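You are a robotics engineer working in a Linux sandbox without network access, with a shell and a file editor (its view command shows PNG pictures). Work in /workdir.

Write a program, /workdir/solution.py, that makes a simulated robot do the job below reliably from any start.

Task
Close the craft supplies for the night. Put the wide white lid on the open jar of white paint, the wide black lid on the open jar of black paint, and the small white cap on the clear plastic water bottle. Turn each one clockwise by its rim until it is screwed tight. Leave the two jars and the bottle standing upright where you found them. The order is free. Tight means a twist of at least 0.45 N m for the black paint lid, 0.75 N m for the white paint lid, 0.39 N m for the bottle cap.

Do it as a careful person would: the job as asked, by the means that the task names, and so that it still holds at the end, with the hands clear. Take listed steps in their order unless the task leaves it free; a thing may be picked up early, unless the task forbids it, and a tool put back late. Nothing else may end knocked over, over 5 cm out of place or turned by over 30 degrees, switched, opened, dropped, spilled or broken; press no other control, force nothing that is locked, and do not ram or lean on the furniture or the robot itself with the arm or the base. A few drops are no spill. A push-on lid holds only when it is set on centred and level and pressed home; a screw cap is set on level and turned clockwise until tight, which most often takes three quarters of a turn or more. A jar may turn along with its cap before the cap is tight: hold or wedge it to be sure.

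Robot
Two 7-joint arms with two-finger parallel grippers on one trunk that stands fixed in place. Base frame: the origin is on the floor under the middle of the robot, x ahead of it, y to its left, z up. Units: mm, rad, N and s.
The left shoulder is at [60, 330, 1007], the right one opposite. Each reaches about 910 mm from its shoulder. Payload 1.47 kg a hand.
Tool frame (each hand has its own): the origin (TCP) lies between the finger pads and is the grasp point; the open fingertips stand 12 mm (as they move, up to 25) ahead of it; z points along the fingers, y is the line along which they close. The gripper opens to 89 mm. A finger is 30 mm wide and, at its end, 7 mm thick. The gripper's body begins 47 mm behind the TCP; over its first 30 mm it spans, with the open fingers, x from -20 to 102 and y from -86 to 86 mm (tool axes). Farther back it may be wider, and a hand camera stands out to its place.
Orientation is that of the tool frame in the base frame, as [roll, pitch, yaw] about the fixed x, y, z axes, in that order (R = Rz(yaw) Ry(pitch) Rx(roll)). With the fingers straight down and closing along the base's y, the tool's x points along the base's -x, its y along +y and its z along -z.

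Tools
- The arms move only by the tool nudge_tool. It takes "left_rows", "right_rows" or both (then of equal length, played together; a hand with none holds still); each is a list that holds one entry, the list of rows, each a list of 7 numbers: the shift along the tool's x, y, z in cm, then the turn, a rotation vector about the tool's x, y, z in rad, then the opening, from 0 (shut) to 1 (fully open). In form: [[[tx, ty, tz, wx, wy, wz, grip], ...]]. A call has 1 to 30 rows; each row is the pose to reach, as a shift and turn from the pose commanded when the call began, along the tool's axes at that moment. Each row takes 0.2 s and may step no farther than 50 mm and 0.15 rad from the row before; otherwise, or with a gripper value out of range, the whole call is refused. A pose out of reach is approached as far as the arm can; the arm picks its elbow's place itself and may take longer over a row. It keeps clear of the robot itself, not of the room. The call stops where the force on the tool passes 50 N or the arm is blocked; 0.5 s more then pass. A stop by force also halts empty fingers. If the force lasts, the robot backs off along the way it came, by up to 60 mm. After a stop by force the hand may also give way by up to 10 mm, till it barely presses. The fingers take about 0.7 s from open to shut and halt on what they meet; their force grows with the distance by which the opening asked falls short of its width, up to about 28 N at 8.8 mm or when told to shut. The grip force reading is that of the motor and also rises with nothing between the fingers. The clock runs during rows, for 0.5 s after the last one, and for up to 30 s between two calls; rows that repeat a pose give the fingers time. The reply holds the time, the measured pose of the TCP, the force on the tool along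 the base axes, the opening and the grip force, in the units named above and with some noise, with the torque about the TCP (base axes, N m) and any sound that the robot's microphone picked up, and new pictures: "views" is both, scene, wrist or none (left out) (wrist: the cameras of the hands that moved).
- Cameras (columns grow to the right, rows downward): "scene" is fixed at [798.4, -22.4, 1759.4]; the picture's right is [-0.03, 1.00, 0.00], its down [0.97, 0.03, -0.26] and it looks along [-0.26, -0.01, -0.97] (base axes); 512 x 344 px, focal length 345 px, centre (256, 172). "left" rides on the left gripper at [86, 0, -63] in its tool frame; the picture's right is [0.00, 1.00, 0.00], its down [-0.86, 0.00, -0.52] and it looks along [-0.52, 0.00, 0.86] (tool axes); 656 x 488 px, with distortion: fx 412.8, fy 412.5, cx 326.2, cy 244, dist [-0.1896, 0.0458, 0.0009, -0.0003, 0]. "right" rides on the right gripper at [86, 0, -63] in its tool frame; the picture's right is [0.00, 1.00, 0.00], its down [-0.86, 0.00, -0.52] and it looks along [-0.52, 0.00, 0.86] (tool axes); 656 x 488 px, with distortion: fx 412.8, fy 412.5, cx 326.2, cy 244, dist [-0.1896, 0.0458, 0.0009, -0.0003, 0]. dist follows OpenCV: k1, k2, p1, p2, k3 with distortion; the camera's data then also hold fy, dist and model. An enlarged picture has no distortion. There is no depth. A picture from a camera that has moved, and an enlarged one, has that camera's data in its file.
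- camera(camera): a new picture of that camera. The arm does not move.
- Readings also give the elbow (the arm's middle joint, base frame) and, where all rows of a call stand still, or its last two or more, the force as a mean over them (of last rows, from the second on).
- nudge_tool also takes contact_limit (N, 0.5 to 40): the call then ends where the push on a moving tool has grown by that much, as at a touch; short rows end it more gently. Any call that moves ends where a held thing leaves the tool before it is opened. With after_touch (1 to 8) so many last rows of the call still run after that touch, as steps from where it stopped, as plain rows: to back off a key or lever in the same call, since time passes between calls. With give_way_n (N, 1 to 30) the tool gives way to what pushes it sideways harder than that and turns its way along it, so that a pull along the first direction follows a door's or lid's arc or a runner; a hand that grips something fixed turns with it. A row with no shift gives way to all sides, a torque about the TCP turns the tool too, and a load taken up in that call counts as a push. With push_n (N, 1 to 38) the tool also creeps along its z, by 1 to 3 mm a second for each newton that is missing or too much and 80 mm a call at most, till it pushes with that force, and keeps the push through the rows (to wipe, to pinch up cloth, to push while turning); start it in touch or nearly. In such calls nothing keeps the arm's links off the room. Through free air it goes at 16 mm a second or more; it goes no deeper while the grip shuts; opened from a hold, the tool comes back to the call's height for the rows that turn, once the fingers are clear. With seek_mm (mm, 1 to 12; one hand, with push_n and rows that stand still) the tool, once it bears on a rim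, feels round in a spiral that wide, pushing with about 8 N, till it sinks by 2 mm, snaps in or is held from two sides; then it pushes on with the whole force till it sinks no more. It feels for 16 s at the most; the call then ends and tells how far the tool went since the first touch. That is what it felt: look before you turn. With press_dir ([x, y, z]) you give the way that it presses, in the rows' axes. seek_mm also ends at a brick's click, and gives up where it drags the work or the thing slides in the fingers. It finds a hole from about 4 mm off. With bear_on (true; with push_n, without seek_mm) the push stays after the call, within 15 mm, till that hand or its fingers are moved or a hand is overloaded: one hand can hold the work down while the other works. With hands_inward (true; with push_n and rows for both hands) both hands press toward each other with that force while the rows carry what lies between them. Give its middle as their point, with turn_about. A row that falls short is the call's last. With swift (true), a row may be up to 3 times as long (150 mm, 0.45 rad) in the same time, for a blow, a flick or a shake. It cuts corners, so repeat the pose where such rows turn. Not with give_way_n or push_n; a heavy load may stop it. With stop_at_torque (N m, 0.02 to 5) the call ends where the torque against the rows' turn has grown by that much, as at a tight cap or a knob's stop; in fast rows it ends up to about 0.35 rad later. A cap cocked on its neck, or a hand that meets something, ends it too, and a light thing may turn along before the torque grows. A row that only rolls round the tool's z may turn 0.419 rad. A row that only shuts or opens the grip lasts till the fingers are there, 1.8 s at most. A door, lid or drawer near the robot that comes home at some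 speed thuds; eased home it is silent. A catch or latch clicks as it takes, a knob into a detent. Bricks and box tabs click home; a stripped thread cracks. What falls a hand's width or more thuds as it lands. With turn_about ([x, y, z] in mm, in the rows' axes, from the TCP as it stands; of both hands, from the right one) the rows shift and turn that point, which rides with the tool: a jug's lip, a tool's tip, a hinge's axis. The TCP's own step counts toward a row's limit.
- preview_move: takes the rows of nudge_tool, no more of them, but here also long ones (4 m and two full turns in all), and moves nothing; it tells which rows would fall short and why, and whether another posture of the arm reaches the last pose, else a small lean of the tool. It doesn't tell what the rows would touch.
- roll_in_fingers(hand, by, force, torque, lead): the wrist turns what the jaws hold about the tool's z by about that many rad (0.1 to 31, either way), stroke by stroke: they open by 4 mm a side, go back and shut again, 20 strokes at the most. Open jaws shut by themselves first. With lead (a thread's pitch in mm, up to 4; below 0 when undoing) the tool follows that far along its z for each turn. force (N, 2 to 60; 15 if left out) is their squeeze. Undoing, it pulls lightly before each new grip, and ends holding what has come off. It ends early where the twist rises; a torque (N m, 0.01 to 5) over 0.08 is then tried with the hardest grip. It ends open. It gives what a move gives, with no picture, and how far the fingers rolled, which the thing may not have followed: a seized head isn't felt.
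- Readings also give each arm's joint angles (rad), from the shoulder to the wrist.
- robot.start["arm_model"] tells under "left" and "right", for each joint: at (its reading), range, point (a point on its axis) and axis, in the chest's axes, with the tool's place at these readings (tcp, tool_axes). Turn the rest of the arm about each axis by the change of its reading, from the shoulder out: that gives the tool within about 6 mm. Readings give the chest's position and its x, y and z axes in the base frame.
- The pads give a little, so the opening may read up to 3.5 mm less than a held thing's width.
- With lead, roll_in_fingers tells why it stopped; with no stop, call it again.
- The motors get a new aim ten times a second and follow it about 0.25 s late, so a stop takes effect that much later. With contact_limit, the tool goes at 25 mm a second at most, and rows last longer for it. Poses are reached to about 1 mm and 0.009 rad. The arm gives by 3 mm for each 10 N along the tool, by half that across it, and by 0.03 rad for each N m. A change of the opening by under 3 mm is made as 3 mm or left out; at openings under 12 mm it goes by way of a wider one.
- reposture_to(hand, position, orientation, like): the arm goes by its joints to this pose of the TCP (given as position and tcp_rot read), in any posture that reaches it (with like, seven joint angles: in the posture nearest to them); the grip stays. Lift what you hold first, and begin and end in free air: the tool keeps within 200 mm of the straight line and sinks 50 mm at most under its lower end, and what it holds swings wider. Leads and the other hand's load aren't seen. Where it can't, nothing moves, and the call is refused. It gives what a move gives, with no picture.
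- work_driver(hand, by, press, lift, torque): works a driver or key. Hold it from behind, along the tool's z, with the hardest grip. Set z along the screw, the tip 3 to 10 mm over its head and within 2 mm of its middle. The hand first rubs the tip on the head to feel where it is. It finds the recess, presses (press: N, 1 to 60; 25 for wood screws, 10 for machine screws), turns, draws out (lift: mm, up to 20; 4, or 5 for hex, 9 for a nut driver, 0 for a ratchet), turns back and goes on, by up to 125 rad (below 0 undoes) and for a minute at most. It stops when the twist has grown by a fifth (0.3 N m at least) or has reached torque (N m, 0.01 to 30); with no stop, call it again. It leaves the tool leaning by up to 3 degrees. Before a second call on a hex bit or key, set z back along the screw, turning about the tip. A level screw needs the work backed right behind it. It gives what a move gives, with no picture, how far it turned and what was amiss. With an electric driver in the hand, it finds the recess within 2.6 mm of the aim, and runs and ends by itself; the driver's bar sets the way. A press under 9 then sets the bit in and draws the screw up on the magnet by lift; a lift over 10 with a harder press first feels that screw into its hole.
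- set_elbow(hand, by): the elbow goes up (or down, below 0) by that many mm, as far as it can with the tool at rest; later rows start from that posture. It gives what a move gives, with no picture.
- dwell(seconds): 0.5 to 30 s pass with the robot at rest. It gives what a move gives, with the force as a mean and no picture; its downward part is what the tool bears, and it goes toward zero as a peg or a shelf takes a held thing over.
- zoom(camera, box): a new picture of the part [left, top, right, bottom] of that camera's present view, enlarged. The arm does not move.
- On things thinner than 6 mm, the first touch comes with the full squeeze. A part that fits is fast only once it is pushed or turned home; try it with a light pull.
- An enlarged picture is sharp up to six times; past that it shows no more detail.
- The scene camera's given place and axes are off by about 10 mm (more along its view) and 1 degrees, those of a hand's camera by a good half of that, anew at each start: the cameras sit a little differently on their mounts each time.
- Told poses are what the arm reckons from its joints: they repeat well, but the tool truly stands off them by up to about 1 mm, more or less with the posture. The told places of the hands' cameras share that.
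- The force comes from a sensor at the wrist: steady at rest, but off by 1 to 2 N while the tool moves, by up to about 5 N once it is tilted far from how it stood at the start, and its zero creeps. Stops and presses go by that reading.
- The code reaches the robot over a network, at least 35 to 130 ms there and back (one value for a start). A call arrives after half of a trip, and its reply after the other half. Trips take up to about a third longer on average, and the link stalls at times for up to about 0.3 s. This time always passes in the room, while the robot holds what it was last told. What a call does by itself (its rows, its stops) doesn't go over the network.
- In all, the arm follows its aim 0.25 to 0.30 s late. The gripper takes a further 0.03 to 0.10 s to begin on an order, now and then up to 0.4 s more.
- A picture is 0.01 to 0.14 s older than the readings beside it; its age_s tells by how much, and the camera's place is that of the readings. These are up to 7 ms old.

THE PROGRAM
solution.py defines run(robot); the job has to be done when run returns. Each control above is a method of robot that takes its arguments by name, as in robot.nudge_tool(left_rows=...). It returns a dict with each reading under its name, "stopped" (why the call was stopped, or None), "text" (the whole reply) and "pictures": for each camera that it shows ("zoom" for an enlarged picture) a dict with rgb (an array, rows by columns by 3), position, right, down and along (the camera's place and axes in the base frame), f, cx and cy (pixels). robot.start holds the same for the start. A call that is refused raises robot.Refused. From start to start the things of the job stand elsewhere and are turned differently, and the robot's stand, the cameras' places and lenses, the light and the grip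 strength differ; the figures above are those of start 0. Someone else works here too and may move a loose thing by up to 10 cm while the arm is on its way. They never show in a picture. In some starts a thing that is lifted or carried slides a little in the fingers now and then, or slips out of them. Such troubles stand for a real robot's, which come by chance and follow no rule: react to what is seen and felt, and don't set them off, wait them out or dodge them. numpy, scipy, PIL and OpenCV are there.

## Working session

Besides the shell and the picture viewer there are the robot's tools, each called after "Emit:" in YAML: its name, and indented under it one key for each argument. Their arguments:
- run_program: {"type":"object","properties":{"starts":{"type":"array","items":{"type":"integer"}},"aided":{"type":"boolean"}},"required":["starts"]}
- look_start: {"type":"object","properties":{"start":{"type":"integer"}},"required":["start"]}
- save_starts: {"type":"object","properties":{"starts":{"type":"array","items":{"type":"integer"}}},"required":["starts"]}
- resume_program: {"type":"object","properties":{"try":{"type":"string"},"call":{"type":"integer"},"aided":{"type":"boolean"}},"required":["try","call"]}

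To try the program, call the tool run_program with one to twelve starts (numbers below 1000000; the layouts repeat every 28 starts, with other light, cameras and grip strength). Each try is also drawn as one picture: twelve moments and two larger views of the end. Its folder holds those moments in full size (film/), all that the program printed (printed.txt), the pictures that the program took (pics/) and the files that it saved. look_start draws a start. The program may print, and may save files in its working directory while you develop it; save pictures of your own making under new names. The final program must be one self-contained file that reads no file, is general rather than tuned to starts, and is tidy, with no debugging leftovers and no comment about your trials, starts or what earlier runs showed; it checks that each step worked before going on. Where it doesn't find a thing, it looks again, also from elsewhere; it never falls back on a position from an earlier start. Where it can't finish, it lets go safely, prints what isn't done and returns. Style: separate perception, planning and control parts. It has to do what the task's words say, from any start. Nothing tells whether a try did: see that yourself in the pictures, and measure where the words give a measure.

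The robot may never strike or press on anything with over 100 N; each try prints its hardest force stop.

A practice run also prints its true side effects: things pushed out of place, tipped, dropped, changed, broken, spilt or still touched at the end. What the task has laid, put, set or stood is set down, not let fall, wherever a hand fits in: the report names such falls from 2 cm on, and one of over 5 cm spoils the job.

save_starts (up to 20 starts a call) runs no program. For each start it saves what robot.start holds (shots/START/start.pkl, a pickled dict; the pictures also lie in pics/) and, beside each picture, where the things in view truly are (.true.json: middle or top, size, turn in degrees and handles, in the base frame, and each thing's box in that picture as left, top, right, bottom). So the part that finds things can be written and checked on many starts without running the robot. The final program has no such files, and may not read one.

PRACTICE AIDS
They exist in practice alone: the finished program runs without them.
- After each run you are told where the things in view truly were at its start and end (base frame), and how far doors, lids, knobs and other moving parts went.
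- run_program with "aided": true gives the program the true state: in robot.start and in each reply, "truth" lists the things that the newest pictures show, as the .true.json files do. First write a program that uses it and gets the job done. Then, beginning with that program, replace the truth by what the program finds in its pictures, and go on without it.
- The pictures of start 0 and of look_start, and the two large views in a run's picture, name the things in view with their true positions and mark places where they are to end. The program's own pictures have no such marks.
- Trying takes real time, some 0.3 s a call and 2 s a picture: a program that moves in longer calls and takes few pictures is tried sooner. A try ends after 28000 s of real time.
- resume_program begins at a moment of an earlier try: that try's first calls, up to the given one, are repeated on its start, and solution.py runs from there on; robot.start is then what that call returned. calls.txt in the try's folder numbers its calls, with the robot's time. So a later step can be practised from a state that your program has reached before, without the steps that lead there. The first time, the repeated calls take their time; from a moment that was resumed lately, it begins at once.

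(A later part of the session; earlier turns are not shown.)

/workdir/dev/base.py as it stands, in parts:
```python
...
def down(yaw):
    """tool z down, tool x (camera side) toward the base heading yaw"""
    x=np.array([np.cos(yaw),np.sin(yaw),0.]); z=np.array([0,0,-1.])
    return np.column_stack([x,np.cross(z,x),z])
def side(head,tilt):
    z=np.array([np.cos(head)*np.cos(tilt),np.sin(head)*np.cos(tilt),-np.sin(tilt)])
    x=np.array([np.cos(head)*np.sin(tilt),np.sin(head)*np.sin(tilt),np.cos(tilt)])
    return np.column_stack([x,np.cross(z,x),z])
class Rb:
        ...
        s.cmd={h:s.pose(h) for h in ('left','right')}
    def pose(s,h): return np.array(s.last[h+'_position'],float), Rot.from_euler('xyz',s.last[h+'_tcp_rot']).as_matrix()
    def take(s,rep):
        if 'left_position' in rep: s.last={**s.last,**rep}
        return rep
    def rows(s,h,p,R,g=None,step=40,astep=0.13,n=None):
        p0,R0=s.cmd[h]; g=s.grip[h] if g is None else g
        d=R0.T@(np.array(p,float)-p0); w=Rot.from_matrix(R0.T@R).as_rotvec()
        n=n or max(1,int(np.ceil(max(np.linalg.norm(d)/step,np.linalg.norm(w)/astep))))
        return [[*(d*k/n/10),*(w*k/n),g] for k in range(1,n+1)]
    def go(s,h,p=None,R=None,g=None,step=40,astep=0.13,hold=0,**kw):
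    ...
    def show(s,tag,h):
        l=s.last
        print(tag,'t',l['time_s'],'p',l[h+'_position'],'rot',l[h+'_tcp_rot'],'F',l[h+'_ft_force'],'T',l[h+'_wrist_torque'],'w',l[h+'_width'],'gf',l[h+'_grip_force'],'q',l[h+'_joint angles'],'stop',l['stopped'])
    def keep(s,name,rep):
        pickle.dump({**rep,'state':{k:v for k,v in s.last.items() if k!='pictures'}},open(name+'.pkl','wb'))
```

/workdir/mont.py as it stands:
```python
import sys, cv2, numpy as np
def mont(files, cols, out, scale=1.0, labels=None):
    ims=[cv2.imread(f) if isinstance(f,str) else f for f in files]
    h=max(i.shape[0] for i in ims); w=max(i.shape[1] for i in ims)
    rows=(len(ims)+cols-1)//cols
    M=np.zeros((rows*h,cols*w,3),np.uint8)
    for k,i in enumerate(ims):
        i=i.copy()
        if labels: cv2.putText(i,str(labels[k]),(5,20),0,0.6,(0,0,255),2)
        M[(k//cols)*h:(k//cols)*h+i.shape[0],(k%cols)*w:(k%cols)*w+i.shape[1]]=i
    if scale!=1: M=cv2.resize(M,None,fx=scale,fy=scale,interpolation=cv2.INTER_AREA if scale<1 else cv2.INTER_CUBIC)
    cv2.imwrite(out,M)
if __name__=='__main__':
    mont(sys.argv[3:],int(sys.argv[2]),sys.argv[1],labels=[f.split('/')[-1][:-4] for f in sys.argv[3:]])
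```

Emit:
run_program:
  starts: [0]
  aided: true

```text
start 0: the program ran to its end; ended at 40 s after 21 calls; force stops 0; side effects: none; picture: runs/004_start0/film.png
truly, at the start (base frame, mm): white paint jar middle [611.0, 20.0, 793.0], turned -133.0 degrees; black paint jar middle [736.0, -43.0, 793.0], turned -178.0 degrees; water bottle middle [855.0, -10.0, 854.0], turned -144.0 degrees; white paint lid middle [530.0, 120.0, 766.0], turned -90.0 degrees; black paint lid middle [530.0, -220.0, 766.0], turned -90.0 degrees
truly, at the end (base frame, mm): white paint jar middle [611.0, 20.0, 793.0], turned -133.0 degrees; black paint jar middle [736.0, -43.0, 793.0], turned -178.0 degrees; water bottle middle [855.0, -10.0, 854.0], turned -144.0 degrees; bottle cap middle [670.0, -180.0, 768.0], turned -90.0 degrees; black paint lid middle [530.0, -220.0, 766.0], turned -90.0 degrees; high digit cube middle [745.0, -245.0, 774.0], turned -73.0 degrees; month bar middle [819.0, -168.0, 765.0], turned 87.0 degrees; wood offcut middle [719.0, 41.0, 764.0], turned -105.0 degrees; low digit cube middle [872.0, -169.0, 782.0], turned -104.0 degrees; month bar middle [888.0, -191.0, 782.0], turned -107.0 degrees; month bar middle [888.0, -192.0, 773.0], turned -105.0 degrees; block calendar middle [919.0, -201.0, 782.0], turned -104.0 degrees; loaded glue stick middle [834.0, -362.0, 776.0], slid to 0.0 (shut 0.0, open 126.0); wood offcut middle [745.0, 93.0, 764.0], turned -50.0 degrees; white paint lid middle [530.0, 120.0, 766.0], turned -90.0 degrees; house sign middle [953.0, -196.0, 764.0], turned -102.0 degrees
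truly, parts that move: loaded glue stick slides from 0 (shut) to 126 (open) mm: 0 at the start, 0 to 0 on the way, 0 at the end
L t 5.6 p [449.8, 60.2, 1100.1] rot [-2.101, -1.571, -2.615] F [-0.6, -1.3, -2.3] T [-0.33, 0.01, 0.08] w 88.8 gf 0.0 q [0.527, -0.129, -0.438, 2.37, 1.583, 1.468, -2.257] stop None
every row is in reach
every row is in reach
R t 10.6 p [449.4, -200.2, 1099.5] rot [3.138, -0.772, 0.505] F [-0.4, -0.1, -0.1] T [0.01, -0.04, -0.01] w 88.8 gf 0.1 q [0.321, -0.759, -0.04, 2.634, 0.251, 0.522, -0.391] stop None
R t 13.8 p [449.6, -149.6, 1060.3] rot [0.005, -1.121, -1.576] F [0.5, 1.1, -0.4] T [0.11, -0.04, 0.09] w 88.8 gf 0.0 q [1.585, -1.798, -1.623, 2.508, 0.365, 0.667, -1.923] stop None
L t 21.7 p [559.5, 200.9, 1099.7] rot [2.743, -1.57, 0.396] F [0.3, -1.8, -3.3] T [-0.02, -0.49, 0.26] w 60.8 gf 0.0 q [-1.042, -1.236, 1.3, 2.442, 2.951, 0.38, -1.817] stop None
R t 23.1 p [440.2, -79.8, 1080.2] rot [0.003, -1.075, -1.574] F [1.1, 0.9, 0.0] T [0.05, -0.08, 0.14] w 88.8 gf 0.0 q [1.791, -1.784, -1.552, 2.531, 0.637, 0.489, -2.18] stop None
L t 26.4 p [559.7, 200.3, 1100.0] rot [1.568, 0.0, 1.569] F [0.4, -1.1, -3.8] T [-0.01, -0.57, 0.16] w 60.8 gf 0.0 q [-1.047, -1.26, 1.306, 2.442, 2.932, 0.386, -0.202] stop None
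R t 36.2 p [449.5, -200.4, 1000.1] rot [-3.138, -1.368, 0.593] F [0.4, 0.0, -0.3] T [0.01, -0.02, 0.03] w 88.8 gf 0.0 q [1.742, -1.7, -1.206, 3.019, 0.674, -1.089, -1.88] stop None
R t 38.7 p [519.6, -131.1, 830.3] rot [3.119, -1.468, 0.618] F [0.3, 0.1, 0.0] T [-0.01, -0.01, 0.01] w 88.8 gf 0.0 q [2.129, -1.74, -2.128, 2.62, -0.513, -1.086, -1.497] stop None
R t 40.2 p [639.9, -161.1, 900.8] rot [2.794, -1.571, 0.944] F [0.7, -0.1, -0.6] T [0.03, -0.07, 0.08] w 88.8 gf 0.1 q [2.119, -1.679, -1.895, 2.347, -0.464, -0.78, -1.353] stop None
```

```bash
cd /workdir; R=runs/004_start0/pics; ls $R/*.png; python3 mont.py tmp/m.png 3 $(ls $R/*_right.png | tail -n +2) $(ls $R/*_left.png | tail -n 1)
```

```text
runs/004_start0/pics/000_left.png
runs/004_start0/pics/000_right.png
runs/004_start0/pics/000_scene.png
runs/004_start0/pics/007_right.png
runs/004_start0/pics/007_scene.png
runs/004_start0/pics/008_left.png
runs/004_start0/pics/009_right.png
runs/004_start0/pics/013_right.png
runs/004_start0/pics/013_scene.png
runs/004_start0/pics/015_right.png
runs/004_start0/pics/018_right.png
runs/004_start0/pics/020_right.png
runs/004_start0/pics/024_right.png
runs/004_start0/pics/024_scene.png
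runs/004_start0/pics/025_right.png
runs/004_start0/pics/025_scene.png
```

View /workdir/tmp/m.png

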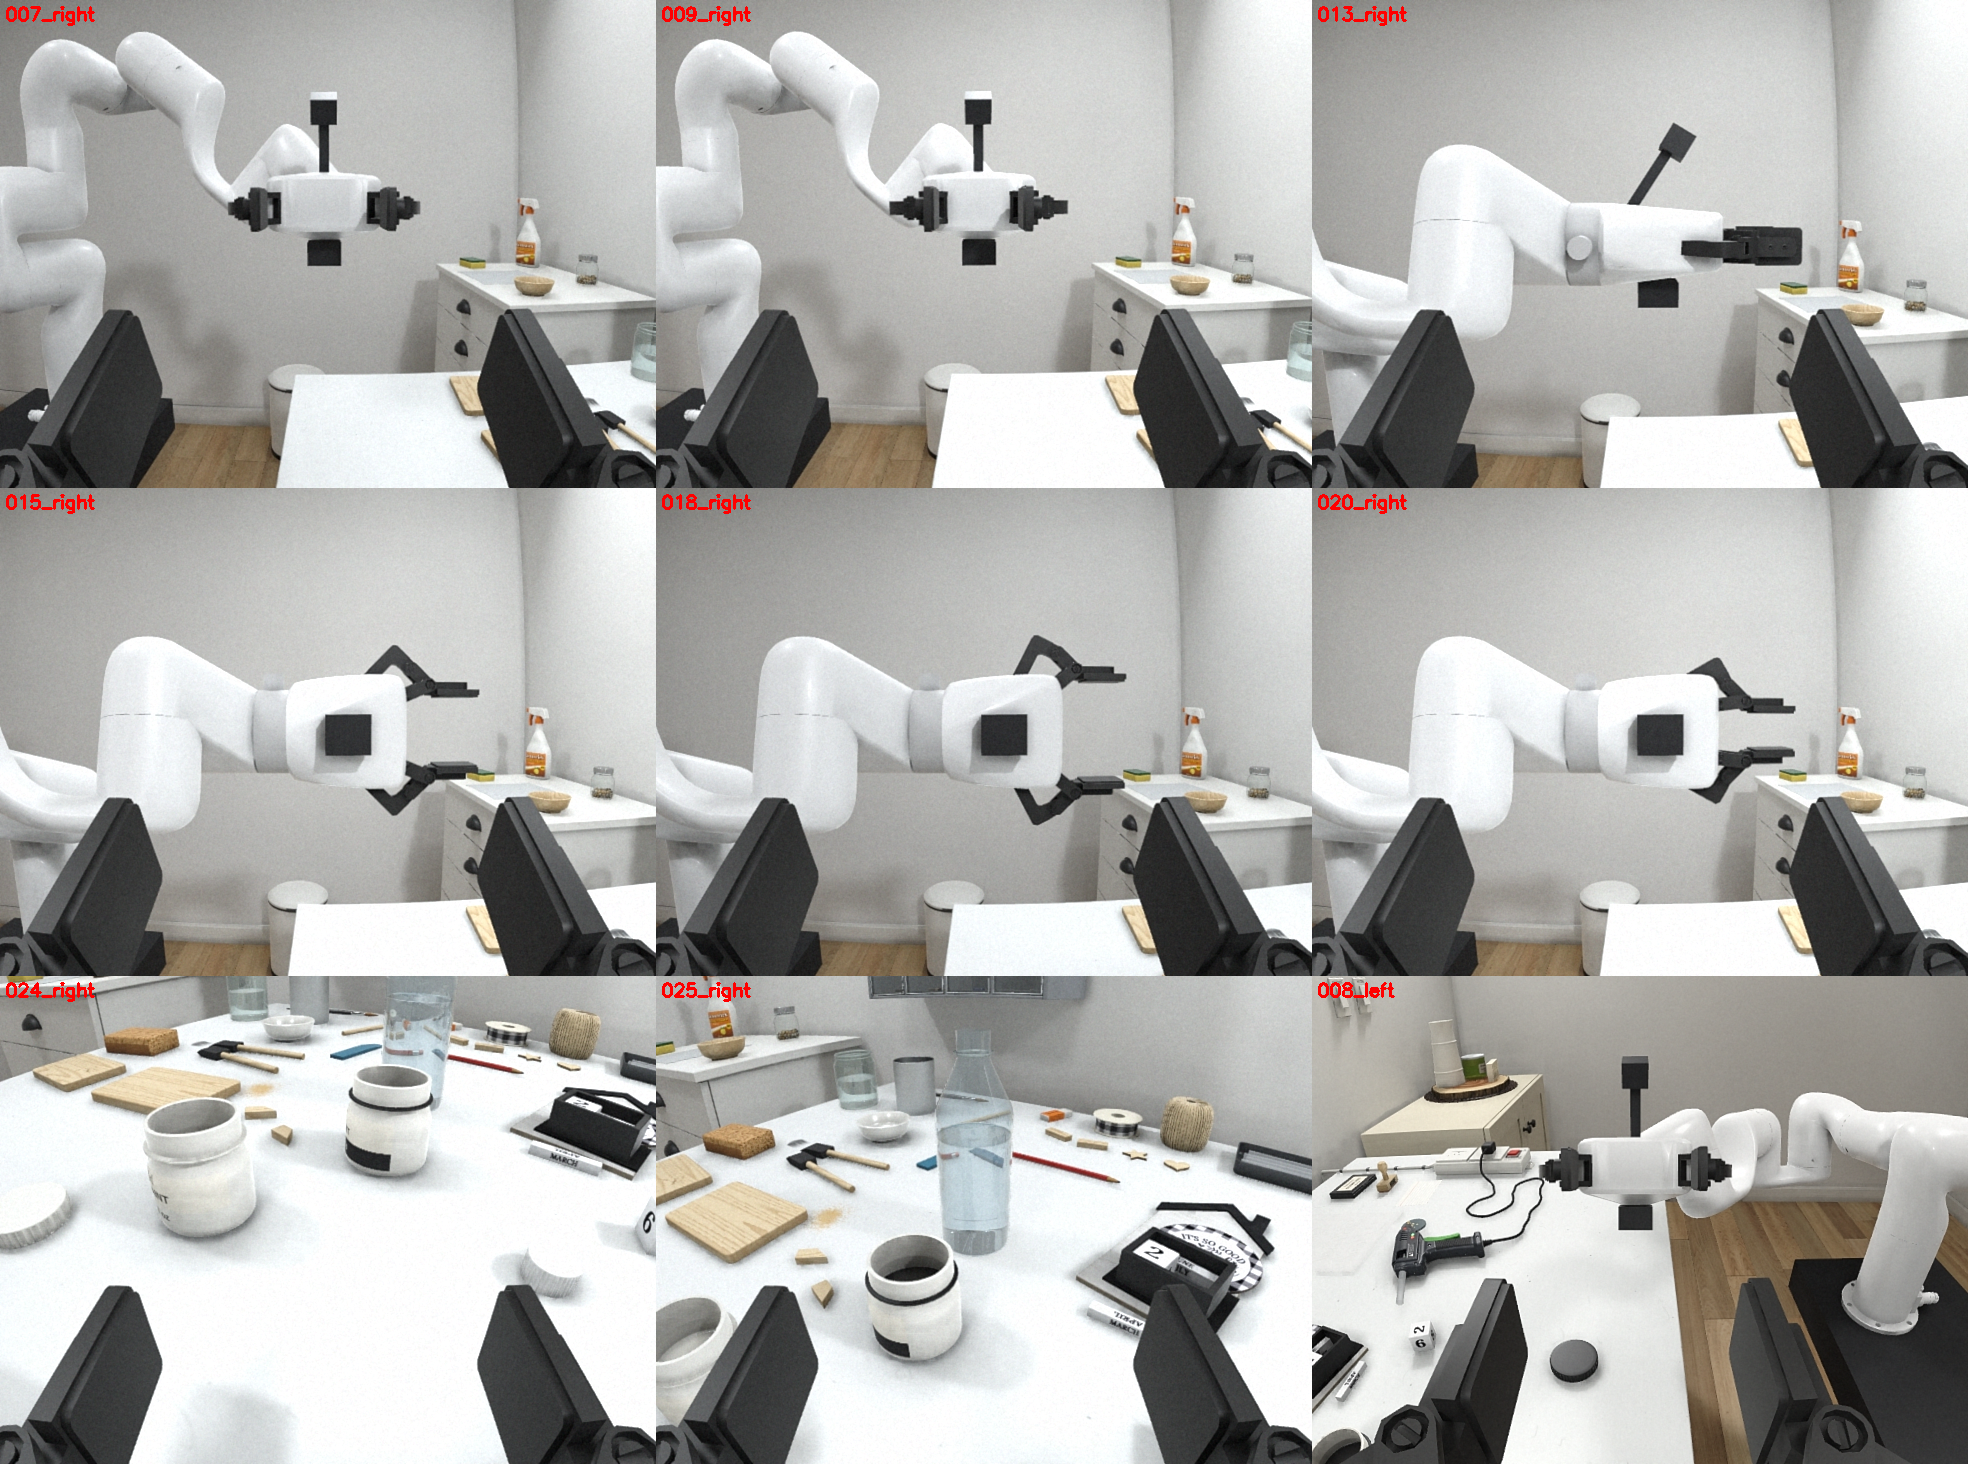

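```bash
cd /workdir; cat > dev/cam.py <<'E'
import numpy as np, cv2, pickle, json
from scipy.spatial.transform import Rotation as Rot
def proj(c,P):
    P=np.asarray(P,float); d=P-np.array(c['position'])
    z=d@np.array(c['along']); x=d@np.array(c['right'])/z; y=d@np.array(c['down'])/z
    if c.get('dist') is not None:
        k1,k2,p1,p2,k3=c['dist']; r2=x*x+y*y; f=1+k1*r2+k2*r2*r2+k3*r2**3
        x,y=x*f+2*p1*x*y+p2*(r2+2*x*x), y*f+p1*(r2+2*y*y)+2*p2*x*y
    return np.stack([c['f']*x+c['cx'],c.get('fy',c['f'])*y+c['cy']],-1)
def rect(c,o,ex,ey,xr,yr,s=4,grid=10):
    xs=np.arange(xr[0],xr[1],1/s); ys=np.arange(yr[1],yr[0],-1/s)
    P=o+xs[None,:,None]*ex+ys[:,None,None]*ey
    uv=proj(c,P).astype(np.float32)
    im=cv2.remap(np.ascontiguousarray(c['rgb'][:,:,::-1]),uv[...,0]-0.5,uv[...,1]-0.5,cv2.INTER_CUBIC)
    if grid:
        ov=im.copy()
        for x in range(int(np.ceil(xr[0]/grid))*grid,int(xr[1]),grid):
            u=int((x-xr[0])*s); cv2.line(ov,(u,0),(u,im.shape[0]),(0,0,255) if x%50==0 else (255,128,0),1)
            if x%(2*grid)==0: cv2.putText(im,str(x),(u+2,12),0,0.4,(0,120,0),1);cv2.putText(ov,str(x),(u+2,12),0,0.4,(0,120,0),1)
        for y in range(int(np.ceil(yr[0]/grid))*grid,int(yr[1]),grid):
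            v=int((yr[1]-y)*s); cv2.line(ov,(0,v),(im.shape[1],v),(0,0,255) if y%50==0 else (255,128,0),1)
            cv2.putText(im,str(y),(2,v-2),0,0.4,(0,120,0),1);cv2.putText(ov,str(y),(2,v-2),0,0.4,(0,120,0),1)
        im=cv2.addWeighted(im,0.7,ov,0.3,0)
    return im
def pose(st,h): return np.array(st[h+'_position']),Rot.from_euler('xyz',st[h+'_tcp_rot']).as_matrix()
E
cat > tmp/g1.py <<'E'
import sys; sys.path.insert(0,'dev'); sys.path.insert(0,'.')
from cam import *; from mont import mont
D='runs/004_start0/'
def ld(n): return pickle.load(open(D+n+'.pkl','rb'))
a=ld('side'); p,R=pose(a['state'],'left')
i1=rect(a['pictures']['right'],p,R[:,2],R[:,0],(-320,40),(-80,120))
a=ld('top'); p,R=pose(a['state'],'left')
i2=rect(a['pictures']['right'],p,R[:,2],R[:,1],(-320,40),(-100,100))
mont([i1,i2],1,'tmp/m.png')
ims=[]
for n,c,rr,zr in (('jars',(611,20),45,(-10,80)),('jars',(736,-43),45,(-10,80)),('bottle',(855,-10),45,(-10,200))):
    a=ld(n); cam=a['pictures']['right']; d=np.r_[c,0]-cam['position']; d[2]=0; d/=np.linalg.norm(d)
    ims.append(rect(cam,np.r_[c,760.],np.cross(d,[0,0,1]),np.array([0,0,1.]),(-rr,rr),zr,s=6))
mont(ims,3,'tmp/m2.png')
E
python3 tmp/g1.py
```

```text
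(no output)
```

View /workdir/tmp/m.png

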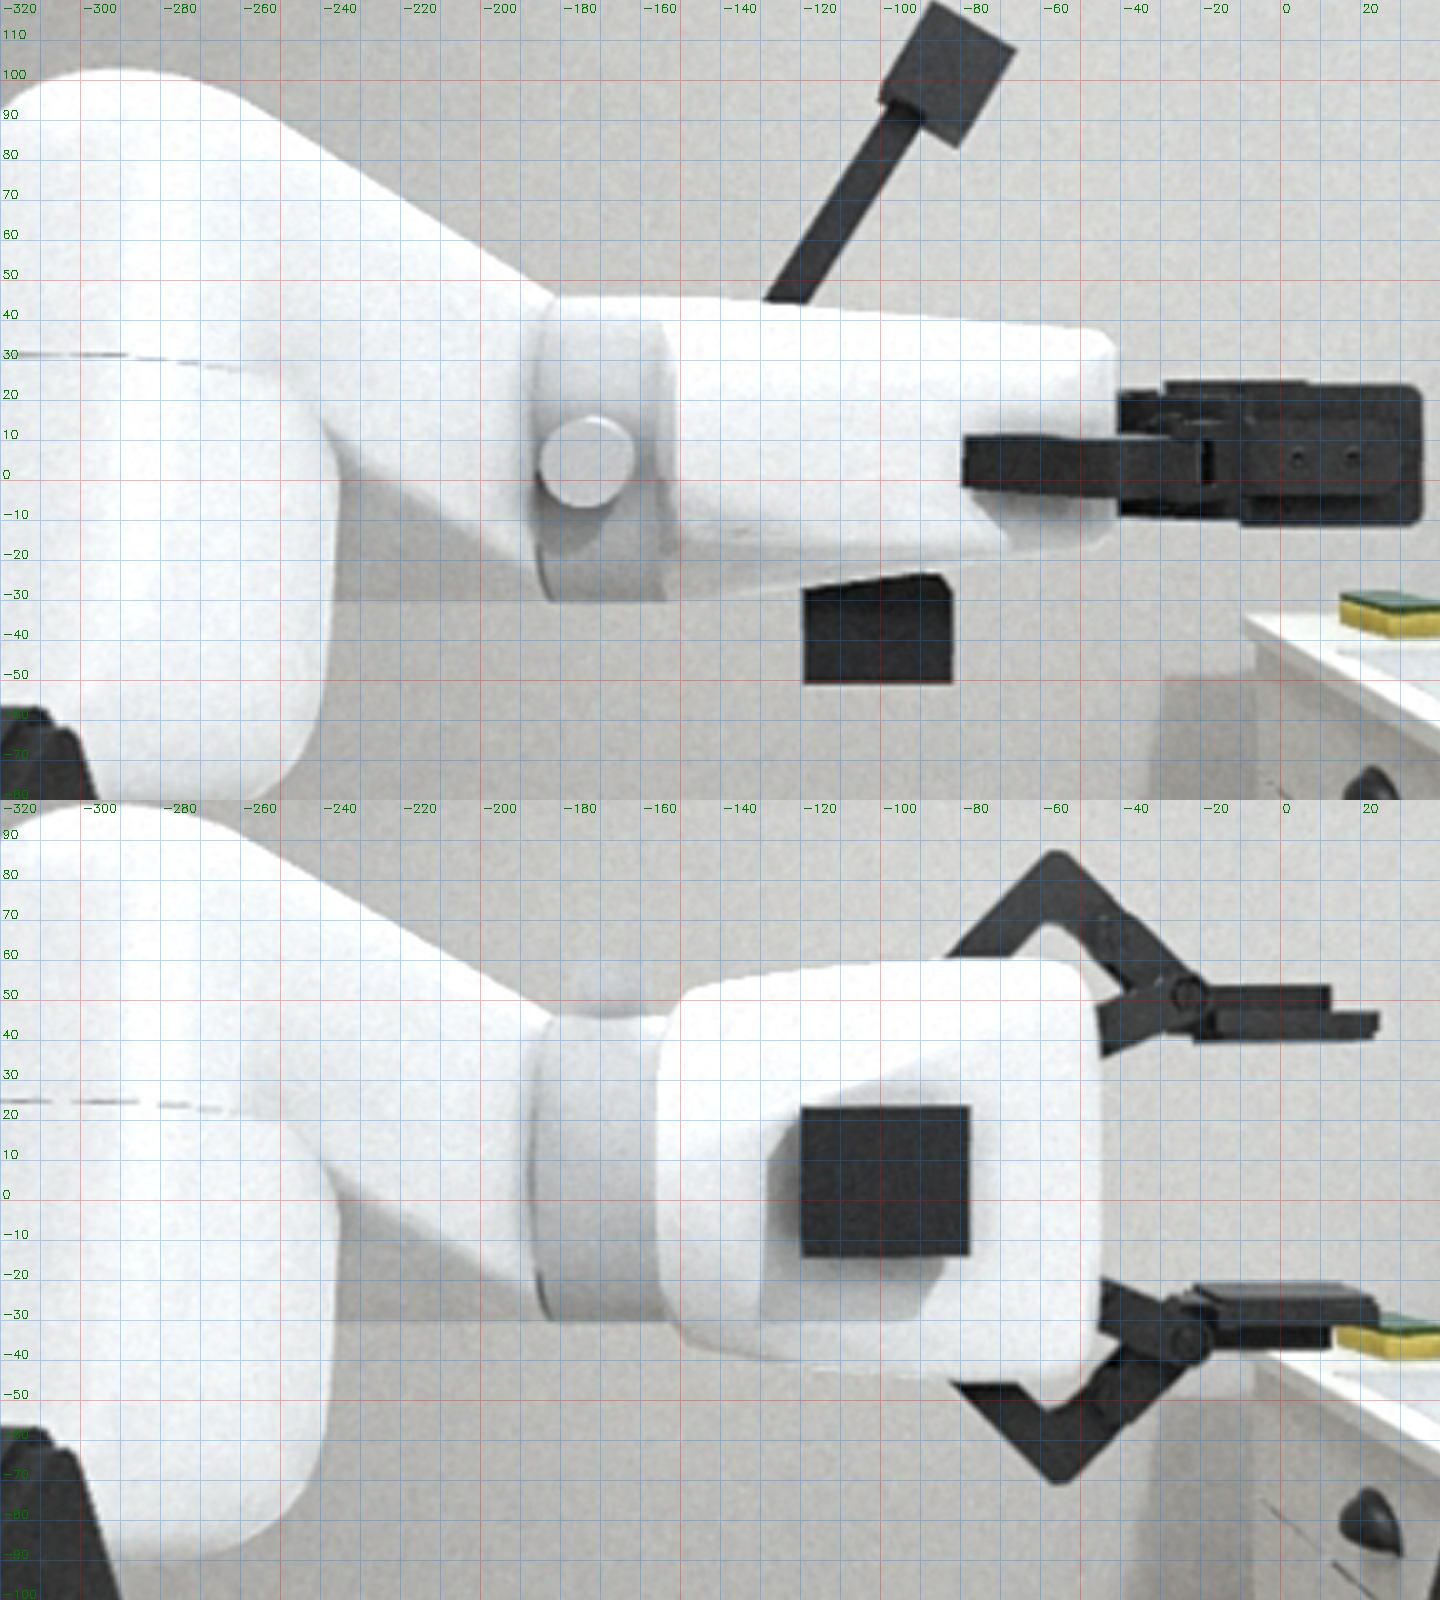

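View /workdir/tmp/m2.png

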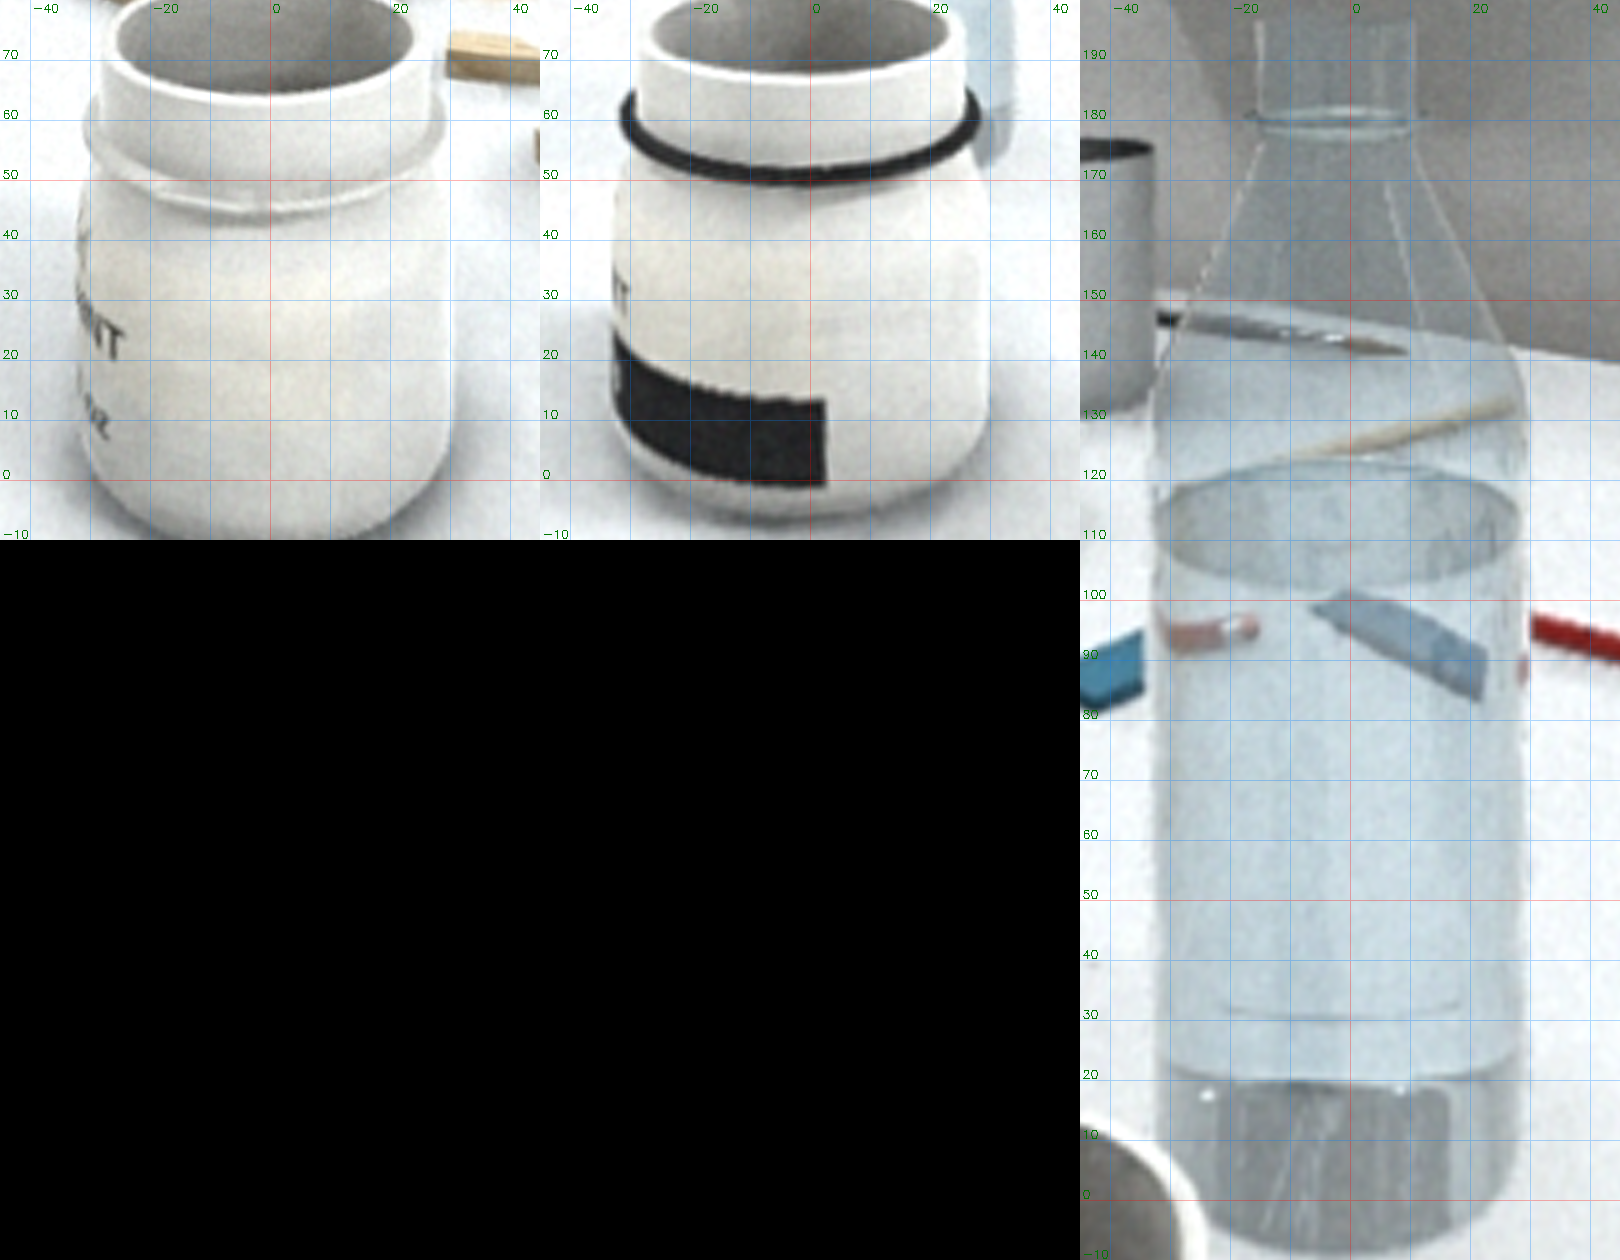

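```bash
cd /workdir; cat > dev/e3.py <<'E'
def truth(r,names):
    rep=r.r.camera(camera='scene')
    for t in rep['truth']['things'] if isinstance(rep['truth'],dict) else rep['truth']:
        if any(n in t['name'] for n in names): print('   ',t['name'],t['centre'],t['yaw'],t['tilt'],t['foot_top_z'])
def run(robot):
    r=Rb(robot); h='left'
    r.go('right',[350,-350,1150],down(np.pi))
    for w in (60,32):
        r.go(h,[480,120,800],down(np.pi),g=w/88.8,hold=4)
        r.go(h,[480,120,770],step=3,contact_limit=3); r.show('touch %d'%w,h); print(r.last['text'][:200] if w==60 else '')
        r.go(h,[480,120,820])
    r.go(h,[480,220,830],down(np.pi),g=0.9,hold=3)
    r.go(h,[480,220,784.5],step=15)
    rep=r.go(h,g=0,hold=5,views='wrist'); r.show('grip',h); r.keep('grip',rep)
    rep=r.go(h,[480,220,900],step=25,hold=2,views='wrist'); r.show('lift',h); r.keep('lift',rep)
    r.go(h,[498,-23,900]); r.go(h,[498,-23,860],hold=2,views='wrist'); r.show('above',h)
    r.go(h,[498,-23,830],step=2,contact_limit=4); r.show('touch',h); print(r.last['text'][:300])
    truth(r,['white paint'])
    print(r.last['text'])
    for k in range(12):
        p,R=r.cmd[h]
        rep=r.go(h,p,R@Rot.from_rotvec([0,0,0.3]).as_matrix(),astep=0.1,push_n=8,stop_at_torque=0.5); r.show('turn %d'%k,h)
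        if k==0: print(rep['text'])
        if k%3==2: truth(r,['white paint'])
E
cat dev/base.py dev/e3.py > solution.py
```

```text
(no output)
```

Emit:
run_program:
  starts: [3]
  aided: true

```text
start 3: the program ran to its end; ended at 38 s after 31 calls; force stops 0; side effects: paint white/cap is still touched; picture: runs/005_start3/film.png
truly, at the start (base frame, mm): white paint jar middle [498.0, -23.0, 793.0], turned 171.0 degrees; black paint jar middle [564.0, -205.0, 793.0], turned -12.0 degrees; water bottle middle [683.0, -3.0, 854.0], turned 141.0 degrees; black paint lid middle [480.0, -120.0, 766.0], turned -90.0 degrees; white paint lid middle [480.0, 220.0, 766.0], turned -90.0 degrees
truly, at the end (base frame, mm): white paint jar middle [498.0, -24.0, 793.0], turned 127.0 degrees; black paint jar middle [564.0, -205.0, 793.0], turned -12.0 degrees; water bottle middle [683.0, -3.0, 854.0], turned 141.0 degrees; white paint lid middle [498.0, -24.0, 826.0], turned -166.0 degrees; black paint lid middle [480.0, -120.0, 766.0], turned -90.0 degrees; bottle cap middle [620.0, -80.0, 768.0], turned -90.0 degrees; high digit cube middle [695.0, -145.0, 774.0], turned -73.0 degrees; wood offcut middle [669.0, 141.0, 764.0], turned -105.0 degrees; month bar middle [769.0, -68.0, 765.0], turned 87.0 degrees; wood offcut middle [695.0, 193.0, 764.0], turned -50.0 degrees; month bar middle [838.0, -91.0, 782.0], turned -107.0 degrees; month bar middle [838.0, -92.0, 773.0], turned -105.0 degrees; block calendar middle [869.0, -101.0, 782.0], turned -104.0 degrees; loaded glue stick middle [784.0, -262.0, 776.0], slid to 0.0 (shut 0.0, open 126.0); blank plaque middle [685.0, 330.0, 766.0], turned -86.0 degrees; house sign middle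 [903.0, -96.0, 764.0], turned -102.0 degrees
truly, parts that move: loaded glue stick slides from 0 (shut) to 126 (open) mm: 0 at the start, 0 to 0 on the way, 0 at the end
07, 2.541] F [-0.3, 0.7, 8.5] T [0.1, -0.05, 0.05] w 60.9 gf 28.2 q [0.606, 0.447, 0.082, 1.817, -0.047, 0.874, -3.032] stop None
turn 2 t 29.9 p [498.8, -24.2, 843.4] rot [3.14, 0.007, 2.239] F [-1.1, -0.5, 7.2] T [0.05, 0.01, 0.05] w 60.9 gf 28.2 q [0.08, 0.555, 0.695, 1.803, -0.433, 0.932, -3.082] stop None
    white paint jar [499.0, -25.0, 793.0] 146.0 0 [760.0, 826.0]
    white paint lid [499.0, -25.0, 826.0] -142.0 0 [819.0, 832.0]
turn 3 t 31.4 p [498.1, -23.7, 843.5] rot [3.141, 0.007, 1.944] F [-1.8, 0.6, 8.5] T [0.06, 0.0, 0.02] w 60.9 gf 27.6 q [-0.283, 0.939, 1.264, 1.754, -0.962, 1.208, -3.082] stop None
turn 4 t 32.4 p [497.7, -23.6, 843.6] rot [-3.142, 0.009, 1.813] F [-1.2, 0.9, 6.0] T [-0.02, -0.04, 0.02] w 60.9 gf 28.2 q [-0.34, 1.354, 1.607, 1.724, -1.351, 1.566, -3.082] stop None
turn 5 t 33.2 p [498.2, -22.9, 843.5] rot [3.14, 0.009, 1.813] F [-0.9, 0.7, 5.7] T [-0.04, -0.04, 0.0] w 60.9 gf 28.2 q [-0.326, 1.515, 1.733, 1.721, -1.492, 1.714, -3.065] stop None
    white paint jar [498.0, -24.0, 793.0] 126.0 0 [760.0, 826.0]
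    white paint lid [498.0, -24.0, 826.0] -166.0 0 [819.0, 832.0]
turn 6 t 34.0 p [498.3, -23.0, 843.5] rot [-3.142, 0.009, 1.813] F [-0.9, 0.6, 5.7] T [-0.02, -0.05, 0.0] w 60.9 gf 27.7 q [-0.326, 1.515, 1.733, 1.721, -1.492, 1.714, -3.065] stop None
turn 7 t 34.8 p [498.3, -23.0, 843.5] rot [3.14, 0.009, 1.813] F [-0.8, 0.7, 5.6] T [-0.03, -0.04, 0.01] w 60.9 gf 27.6 q [-0.326, 1.515, 1.733, 1.721, -1.492, 1.714, -3.065] stop None
turn 8 t 35.6 p [498.3, -23.0, 843.5] rot [3.14, 0.007, 1.813] F [-0.8, 0.6, 5.6] T [-0.02, -0.04, 0.01] w 60.9 gf 28.5 q [-0.326, 1.515, 1.733, 1.721, -1.492, 1.714, -3.065] stop None
    white paint jar [498.0, -24.0, 793.0] 127.0 0 [760.0, 826.0]
    white paint lid [498.0, -24.0, 826.0] -166.0 0 [819.0, 832.0]
turn 9 t 36.5 p [498.3, -23.0, 843.5] rot [3.14, 0.007, 1.813] F [-0.7, 0.5, 5.6] T [-0.01, -0.03, 0.0] w 60.9 gf 27.8 q [-0.325, 1.515, 1.733, 1.721, -1.492, 1.714, -3.065] stop None
turn 10 t 37.3 p [498.3, -23.0, 843.5] rot [3.14, 0.007, 1.813] F [-0.7, 0.5, 5.6] T [-0.02, -0.03, 0.0] w 60.9 gf 28.1 q [-0.325, 1.515, 1.733, 1.721, -1.492, 1.714, -3.065] stop None
turn 11 t 38.1 p [498.3, -23.0, 843.5] rot [3.14, 0.007, 1.813] F [-0.6, 0.5, 5.6] T [-0.01, -0.03, 0.01] w 60.9 gf 28.3 q [-0.325, 1.515, 1.733, 1.719, -1.492, 1.714, -3.065] stop None
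    white paint jar [498.0, -24.0, 793.0] 127.0 0 [760.0, 826.0]
    white paint lid [498.0, -24.0, 826.0] -166.0 0 [819.0, 832.0]
```

```bash
cd /workdir; head -c 4500 runs/005_start3/printed.txt; R=runs/005_start3/pics; python3 mont.py tmp/m.png 3 $(ls $R/*_left.png | tail -n +2)
```

```text
touch 60 t 8.0 p [480.4, 119.9, 781.0] rot [3.141, 0.0, 3.141] F [0.2, 0.1, 0.7] T [0.0, 0.02, 0.01] w 60.1 gf 0.1 q [0.618, 0.314, -0.154, 2.243, 0.086, 0.59, -2.738] stop stopped in row 8 (left hand): the force on the tool changed by as much as was asked; the commanded pose now lies on the row's line, as far along as the tool got
time_s: 8.0
left_position: [480.4, 119.9, 781.0]
left_tcp_rot: [3.141, 0.0, 3.141]
left_ft_force: [0.2, 0.1, 0.7]
left_wrist_torque: [0.0, 0.02, 0.01]
left_width: 60.1
left_grip_force: 0.1
left_joint 
touch 32 t 12.4 p [479.5, 119.7, 784.6] rot [3.141, 0.0, 3.141] F [0.1, 0.0, 0.4] T [-0.02, 0.01, 0.01] w 31.9 gf 0.1 q [0.604, 0.304, -0.138, 2.244, 0.072, 0.597, -2.73] stop stopped in row 7 (left hand): the force on the tool changed by as much as was asked; the commanded pose now lies on the row's line, as far along as the tool got

grip t 18.6 p [479.0, 220.8, 784.5] rot [3.141, 0.0, 3.14] F [0.0, 0.0, 0.4] T [-0.01, 0.01, 0.01] w 60.9 gf 27.8 q [0.449, 0.213, -0.188, 2.382, 0.075, 0.552, -2.943] stop None
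lift t 20.6 p [479.9, 220.5, 899.8] rot [3.141, 0.0, 3.14] F [0.0, 0.0, 0.1] T [-0.01, 0.01, -0.01] w 60.9 gf 27.2 q [0.443, -0.033, -0.188, 2.283, -0.009, 0.892, -2.882] stop None
above t 23.8 p [498.6, -22.1, 860.0] rot [-3.14, 0.0, -3.14] F [0.0, -0.1, 0.0] T [0.01, 0.01, 0.01] w 60.9 gf 28.4 q [0.712, 0.419, -0.042, 1.806, 0.023, 0.916, -2.478] stop None
touch t 26.1 p [498.3, -22.7, 849.7] rot [-3.14, 0.0, -3.14] F [0.0, -0.1, 0.3] T [0.0, 0.01, 0.0] w 60.9 gf 27.8 q [0.71, 0.435, -0.037, 1.815, 0.021, 0.892, -2.477] stop stopped in row 8 (left hand): the force on the tool changed by as much as was asked; the commanded pose now lies on the row's line, as far along as the tool got
time_s: 26.1
left_position: [498.3, -22.7, 849.7]
left_tcp_rot: [-3.14, 0.0, -3.14]
left_ft_force: [0.0, -0.1, 0.3]
left_wrist_torque: [0.0, 0.01, 0.0]
left_width: 60.9
left_grip_force: 27.8
left_joint angles: [0.71, 0.435, -0.037, 1.815, 0.021, 0.892, -2.477]
left_elbow: [190.9, 220.0, 1251.0]
righ
    white paint jar [498.0, -23.0, 793.0] 171.0 0 [760.0, 826.0]
    white paint lid [499.0, -23.0, 832.0] -90.0 0 [825.0, 839.0]
time_s: 26.1
left_position: [498.3, -22.7, 849.7]
left_tcp_rot: [-3.14, 0.0, -3.14]
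left_ft_force: [0.0, -0.1, 0.3]
left_wrist_torque: [0.0, 0.01, 0.0]
left_width: 60.9
left_grip_force: 27.8
left_joint angles: [0.71, 0.435, -0.037, 1.815, 0.021, 0.892, -2.477]
left_elbow: [190.9, 220.0, 1251.0]
right_position: [349.9, -349.3, 1149.6]
right_tcp_rot: [3.141, 0.0, -3.141]
right_ft_force: [-0.1, 0.1, 0.0]
right_wrist_torque: [-0.01, -0.01, -0.01]
right_width: 88.8
right_grip_force: 0.0
right_joint angles: [1.058, -0.827, -0.595, 2.005, -0.442, 1.841, -2.639]
right_elbow: [-6.0, -507.0, 1237.2]
left joints allow a turn about the tool's z of: [0.698, -6.109]
chest position: [0.1, -0.1, 1006.8]
chest axes: [[1.0, 0.0, 0.0], [0.0, 1.0, 0.0], [0.0, 0.0, 1.0]]
stopped in row 8 (left hand): the force on the tool changed by as much as was asked; the commanded pose now lies on the row's line, as far along as the tool got
turn 0 t 27.3 p [499.4, -23.0, 843.6] rot [3.14, 0.005, 2.845] F [-1.1, 1.3, 6.4] T [0.13, 0.0, 0.03] w 60.9 gf 28.0 q [0.661, 0.445, 0.019, 1.817, -0.016, 0.874, -2.749] stop None
time_s: 27.3
left_position: [499.4, -23.0, 843.6]
left_tcp_rot: [3.14, 0.005, 2.845]
left_ft_force: [-1.1, 1.3, 6.4]
left_wrist_torque: [0.13, 0.0, 0.03]
left_width: 60.9
left_grip_force: 28.0
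left_joint angles: [0.661, 0.445, 0.019, 1.817, -0.016, 0.874, -2.749]
left_elbow: [195.9, 223.0, 1248.9]
right_position: [349.8, -349.2, 1149.7]
right_tcp_rot: [3.141, 0.0, -3.141]
right_ft_force: [0.0, 0.2, 0.1]
right_wrist_torque: [-0.03, 0.0, 0.0]
right_width: 88.8
right_grip_force: 0.0
right_joint angles: [1.058, -0.827, -0.595, 2.005, -0.442, 1.841, -2.639]
right_elbow: [-6.0, -507.0, 1237.2]
left joints allow a turn about the tool's z of: [0.349, -6.283]
chest position: [0.0, -0.0, 1006.8]
chest axes: [[1.0, 0.0, 0.0001], [0.0, 1.0, -0.0001], [-0.0001, 0.0001, 1.0]]
turn 1 t 28.7 p [499.8, -23.4, 843.5] rot [3.14, 0.007, 2.541] F [-0.3, 0.7, 8.5] T [0.1, -0.05, 0.05] w 60.9 gf 28.2 q [0.606, 0.447, 0.082, 1.817, -0.047, 0.874, -3.032] stop None
turn 2 t 29.9 p [498.8, -24.2, 843.4] rot [3.14, 0.007, 2.239] F [-1.1, -0.5, 7.2] T [0.05, 0.01, 0.05] w 60.9 gf 28.2 q [0.08, 0.555, 0.695, 1.803, -0.433, 0.932, -3.082] stop None
    white paint jar [499.0, -25.0, 793.0] 146.0 0 [760.0, 826.0]
    white paint lid
```

View /workdir/tmp/m.png

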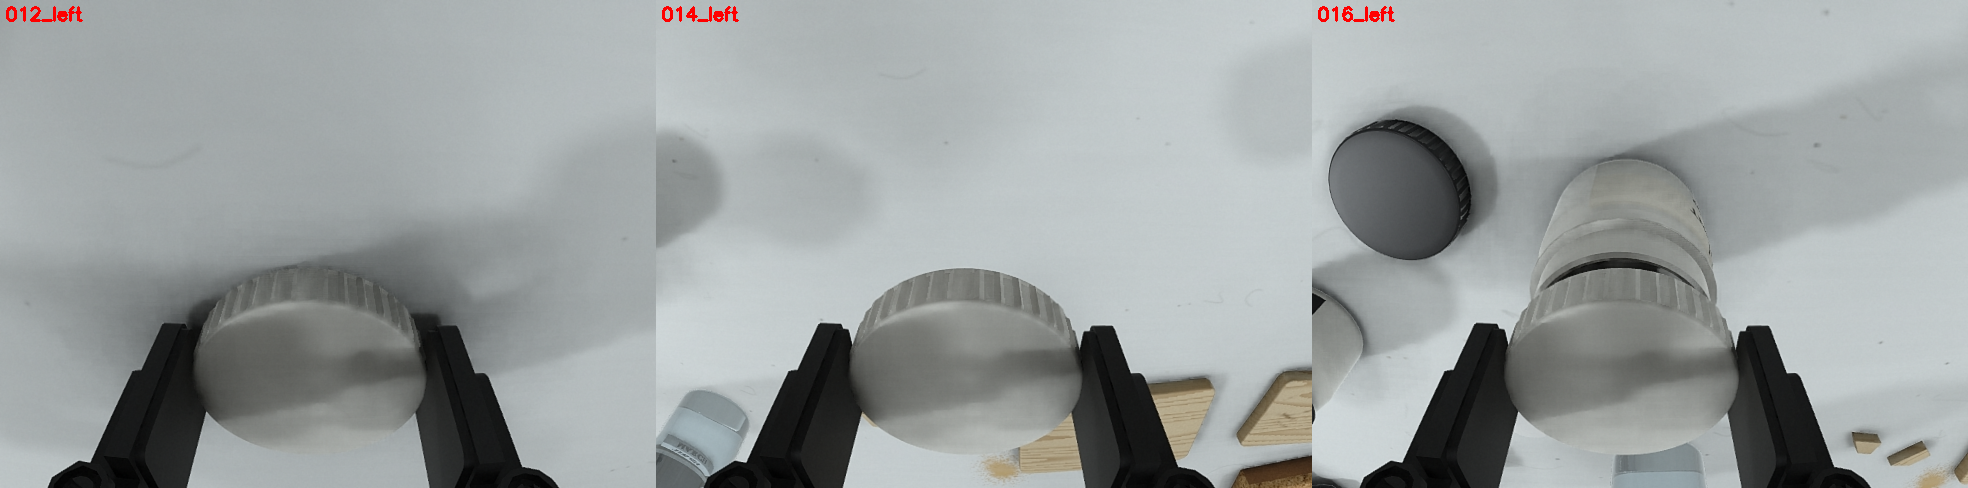

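```bash
cd /workdir; cat >> dev/base.py <<'E'
FLIP=np.diag([-1.,-1,1])
def lean(az,lam):
    """hand leans toward azimuth az by lam, camera underneath"""
    return side(az+np.pi,np.pi/2-lam)@FLIP
def Rz(a): return Rot.from_rotvec([0,0,a]).as_matrix()
def truth(r,names,cam='scene'):
    rep=r.r.camera(camera=cam); out={}
    for t in rep['truth']['things'] if isinstance(rep['truth'],dict) else rep['truth']:
        if any(n in t['name'] for n in names): print('   ',t['name'],t['centre'],t['yaw'],t['tilt'],t['foot_top_z']); out[t['name']]=t
    return out
def swing(r,h,c,ang,dz=0,n=None,g=None,**kw):
    p0,R0=r.cmd[h]; n=n or int(np.ceil(abs(ang)/0.1)); rows=[]; g=r.grip[h] if g is None else g
    for k in range(1,n+1):
        Q=Rz(ang*k/n); p=c+Q@(p0-c)+[0,0,dz*k/n]; R=Q@R0
        rows.append([*(R0.T@(p-p0)/10),*Rot.from_matrix(R0.T@R).as_rotvec(),g])
    rep=r.take(r.r.nudge_tool(**{h+'_rows':[[[float(v) for v in x] for x in rows]]},**kw))
    r.cmd[h]=(p,R); r.grip[h]=g
    if rep['stopped']: r.cmd[h]=r.pose(h)
    return rep
E
cat > dev/e4.py <<'E'
def run(robot):
    r=Rb(robot); h='left'; D=np.radians
    r.go(h,[530,120,900],down(D(90)),g=0.9); r.show('a',h)
    r.go(h,[530,120,783],step=20,hold=1)
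    r.go(h,g=0,hold=5); r.show('grip',h)
    r.go(h,[530,120,870],step=25); r.go(h,[611,20,870]); r.go(h,[611,20,853],hold=1)
    r.go(h,[611,20,835],step=2,contact_limit=4); r.show('touch',h)
    r.go(h,hold=3,push_n=5); r.show('push',h)
    r.go(h,g=0.85,hold=3)
    r.go(h,[611,20,950]); r.go(h,[560,250,1000])
    truth(r,['white paint'])
    # holder
    R=side(D(60),D(22)); c=np.array([611,20,760+29.]); p=c-12*R[:,2]
    r.go('right',p-60*R[:,2]+[0,0,200],R); r.show('hold1','right')
    r.go('right',p-60*R[:,2]+[0,0,10],R); r.show('hold2','right')
    r.go('right',p+[0,0,5],R,step=15); r.show('hold3','right')
    r.go('right',p+[0,0,-25],R,step=2,contact_limit=3); r.show('hold floor','right'); print(p)
    r.go('right',p,R,step=15,hold=1)
    rep=r.go('right',g=0,hold=5,views='both'); r.show('held','right')
    truth(r,['white paint'])
    R=lean(D(100),D(20)); C=np.array([611,20,760+65.5]); p=C-R@[0,0,17]
    r.go(h,p-80*R[:,2],R); r.show('t1',h)
    print(robot.preview_move(left_rows=[r.rows(h,p,R,n=8)])['text'])
    rep=r.go(h,p,R,step=15,hold=1,views='both'); r.show('t2',h); print(rep['text'][:200])
    for s in range(8):
        r.go(h,g=0,hold=5); r.show('shut',h)
        for k in range(4):
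            rep=swing(r,h,C,-D(20),dz=-0.2,stop_at_torque=0.9); r.show(' turn',h); print('      R F',rep['right_ft_force'],'T',rep['right_wrist_torque'])
            if rep['stopped']: break
        truth(r,['white paint'])
        if rep['stopped']: break
        r.go(h,g=0.8,hold=3)
        swing(r,h,C,D(80)); r.show('back',h)
E
cat dev/base.py dev/e4.py > solution.py
```

```text
(no output)
```

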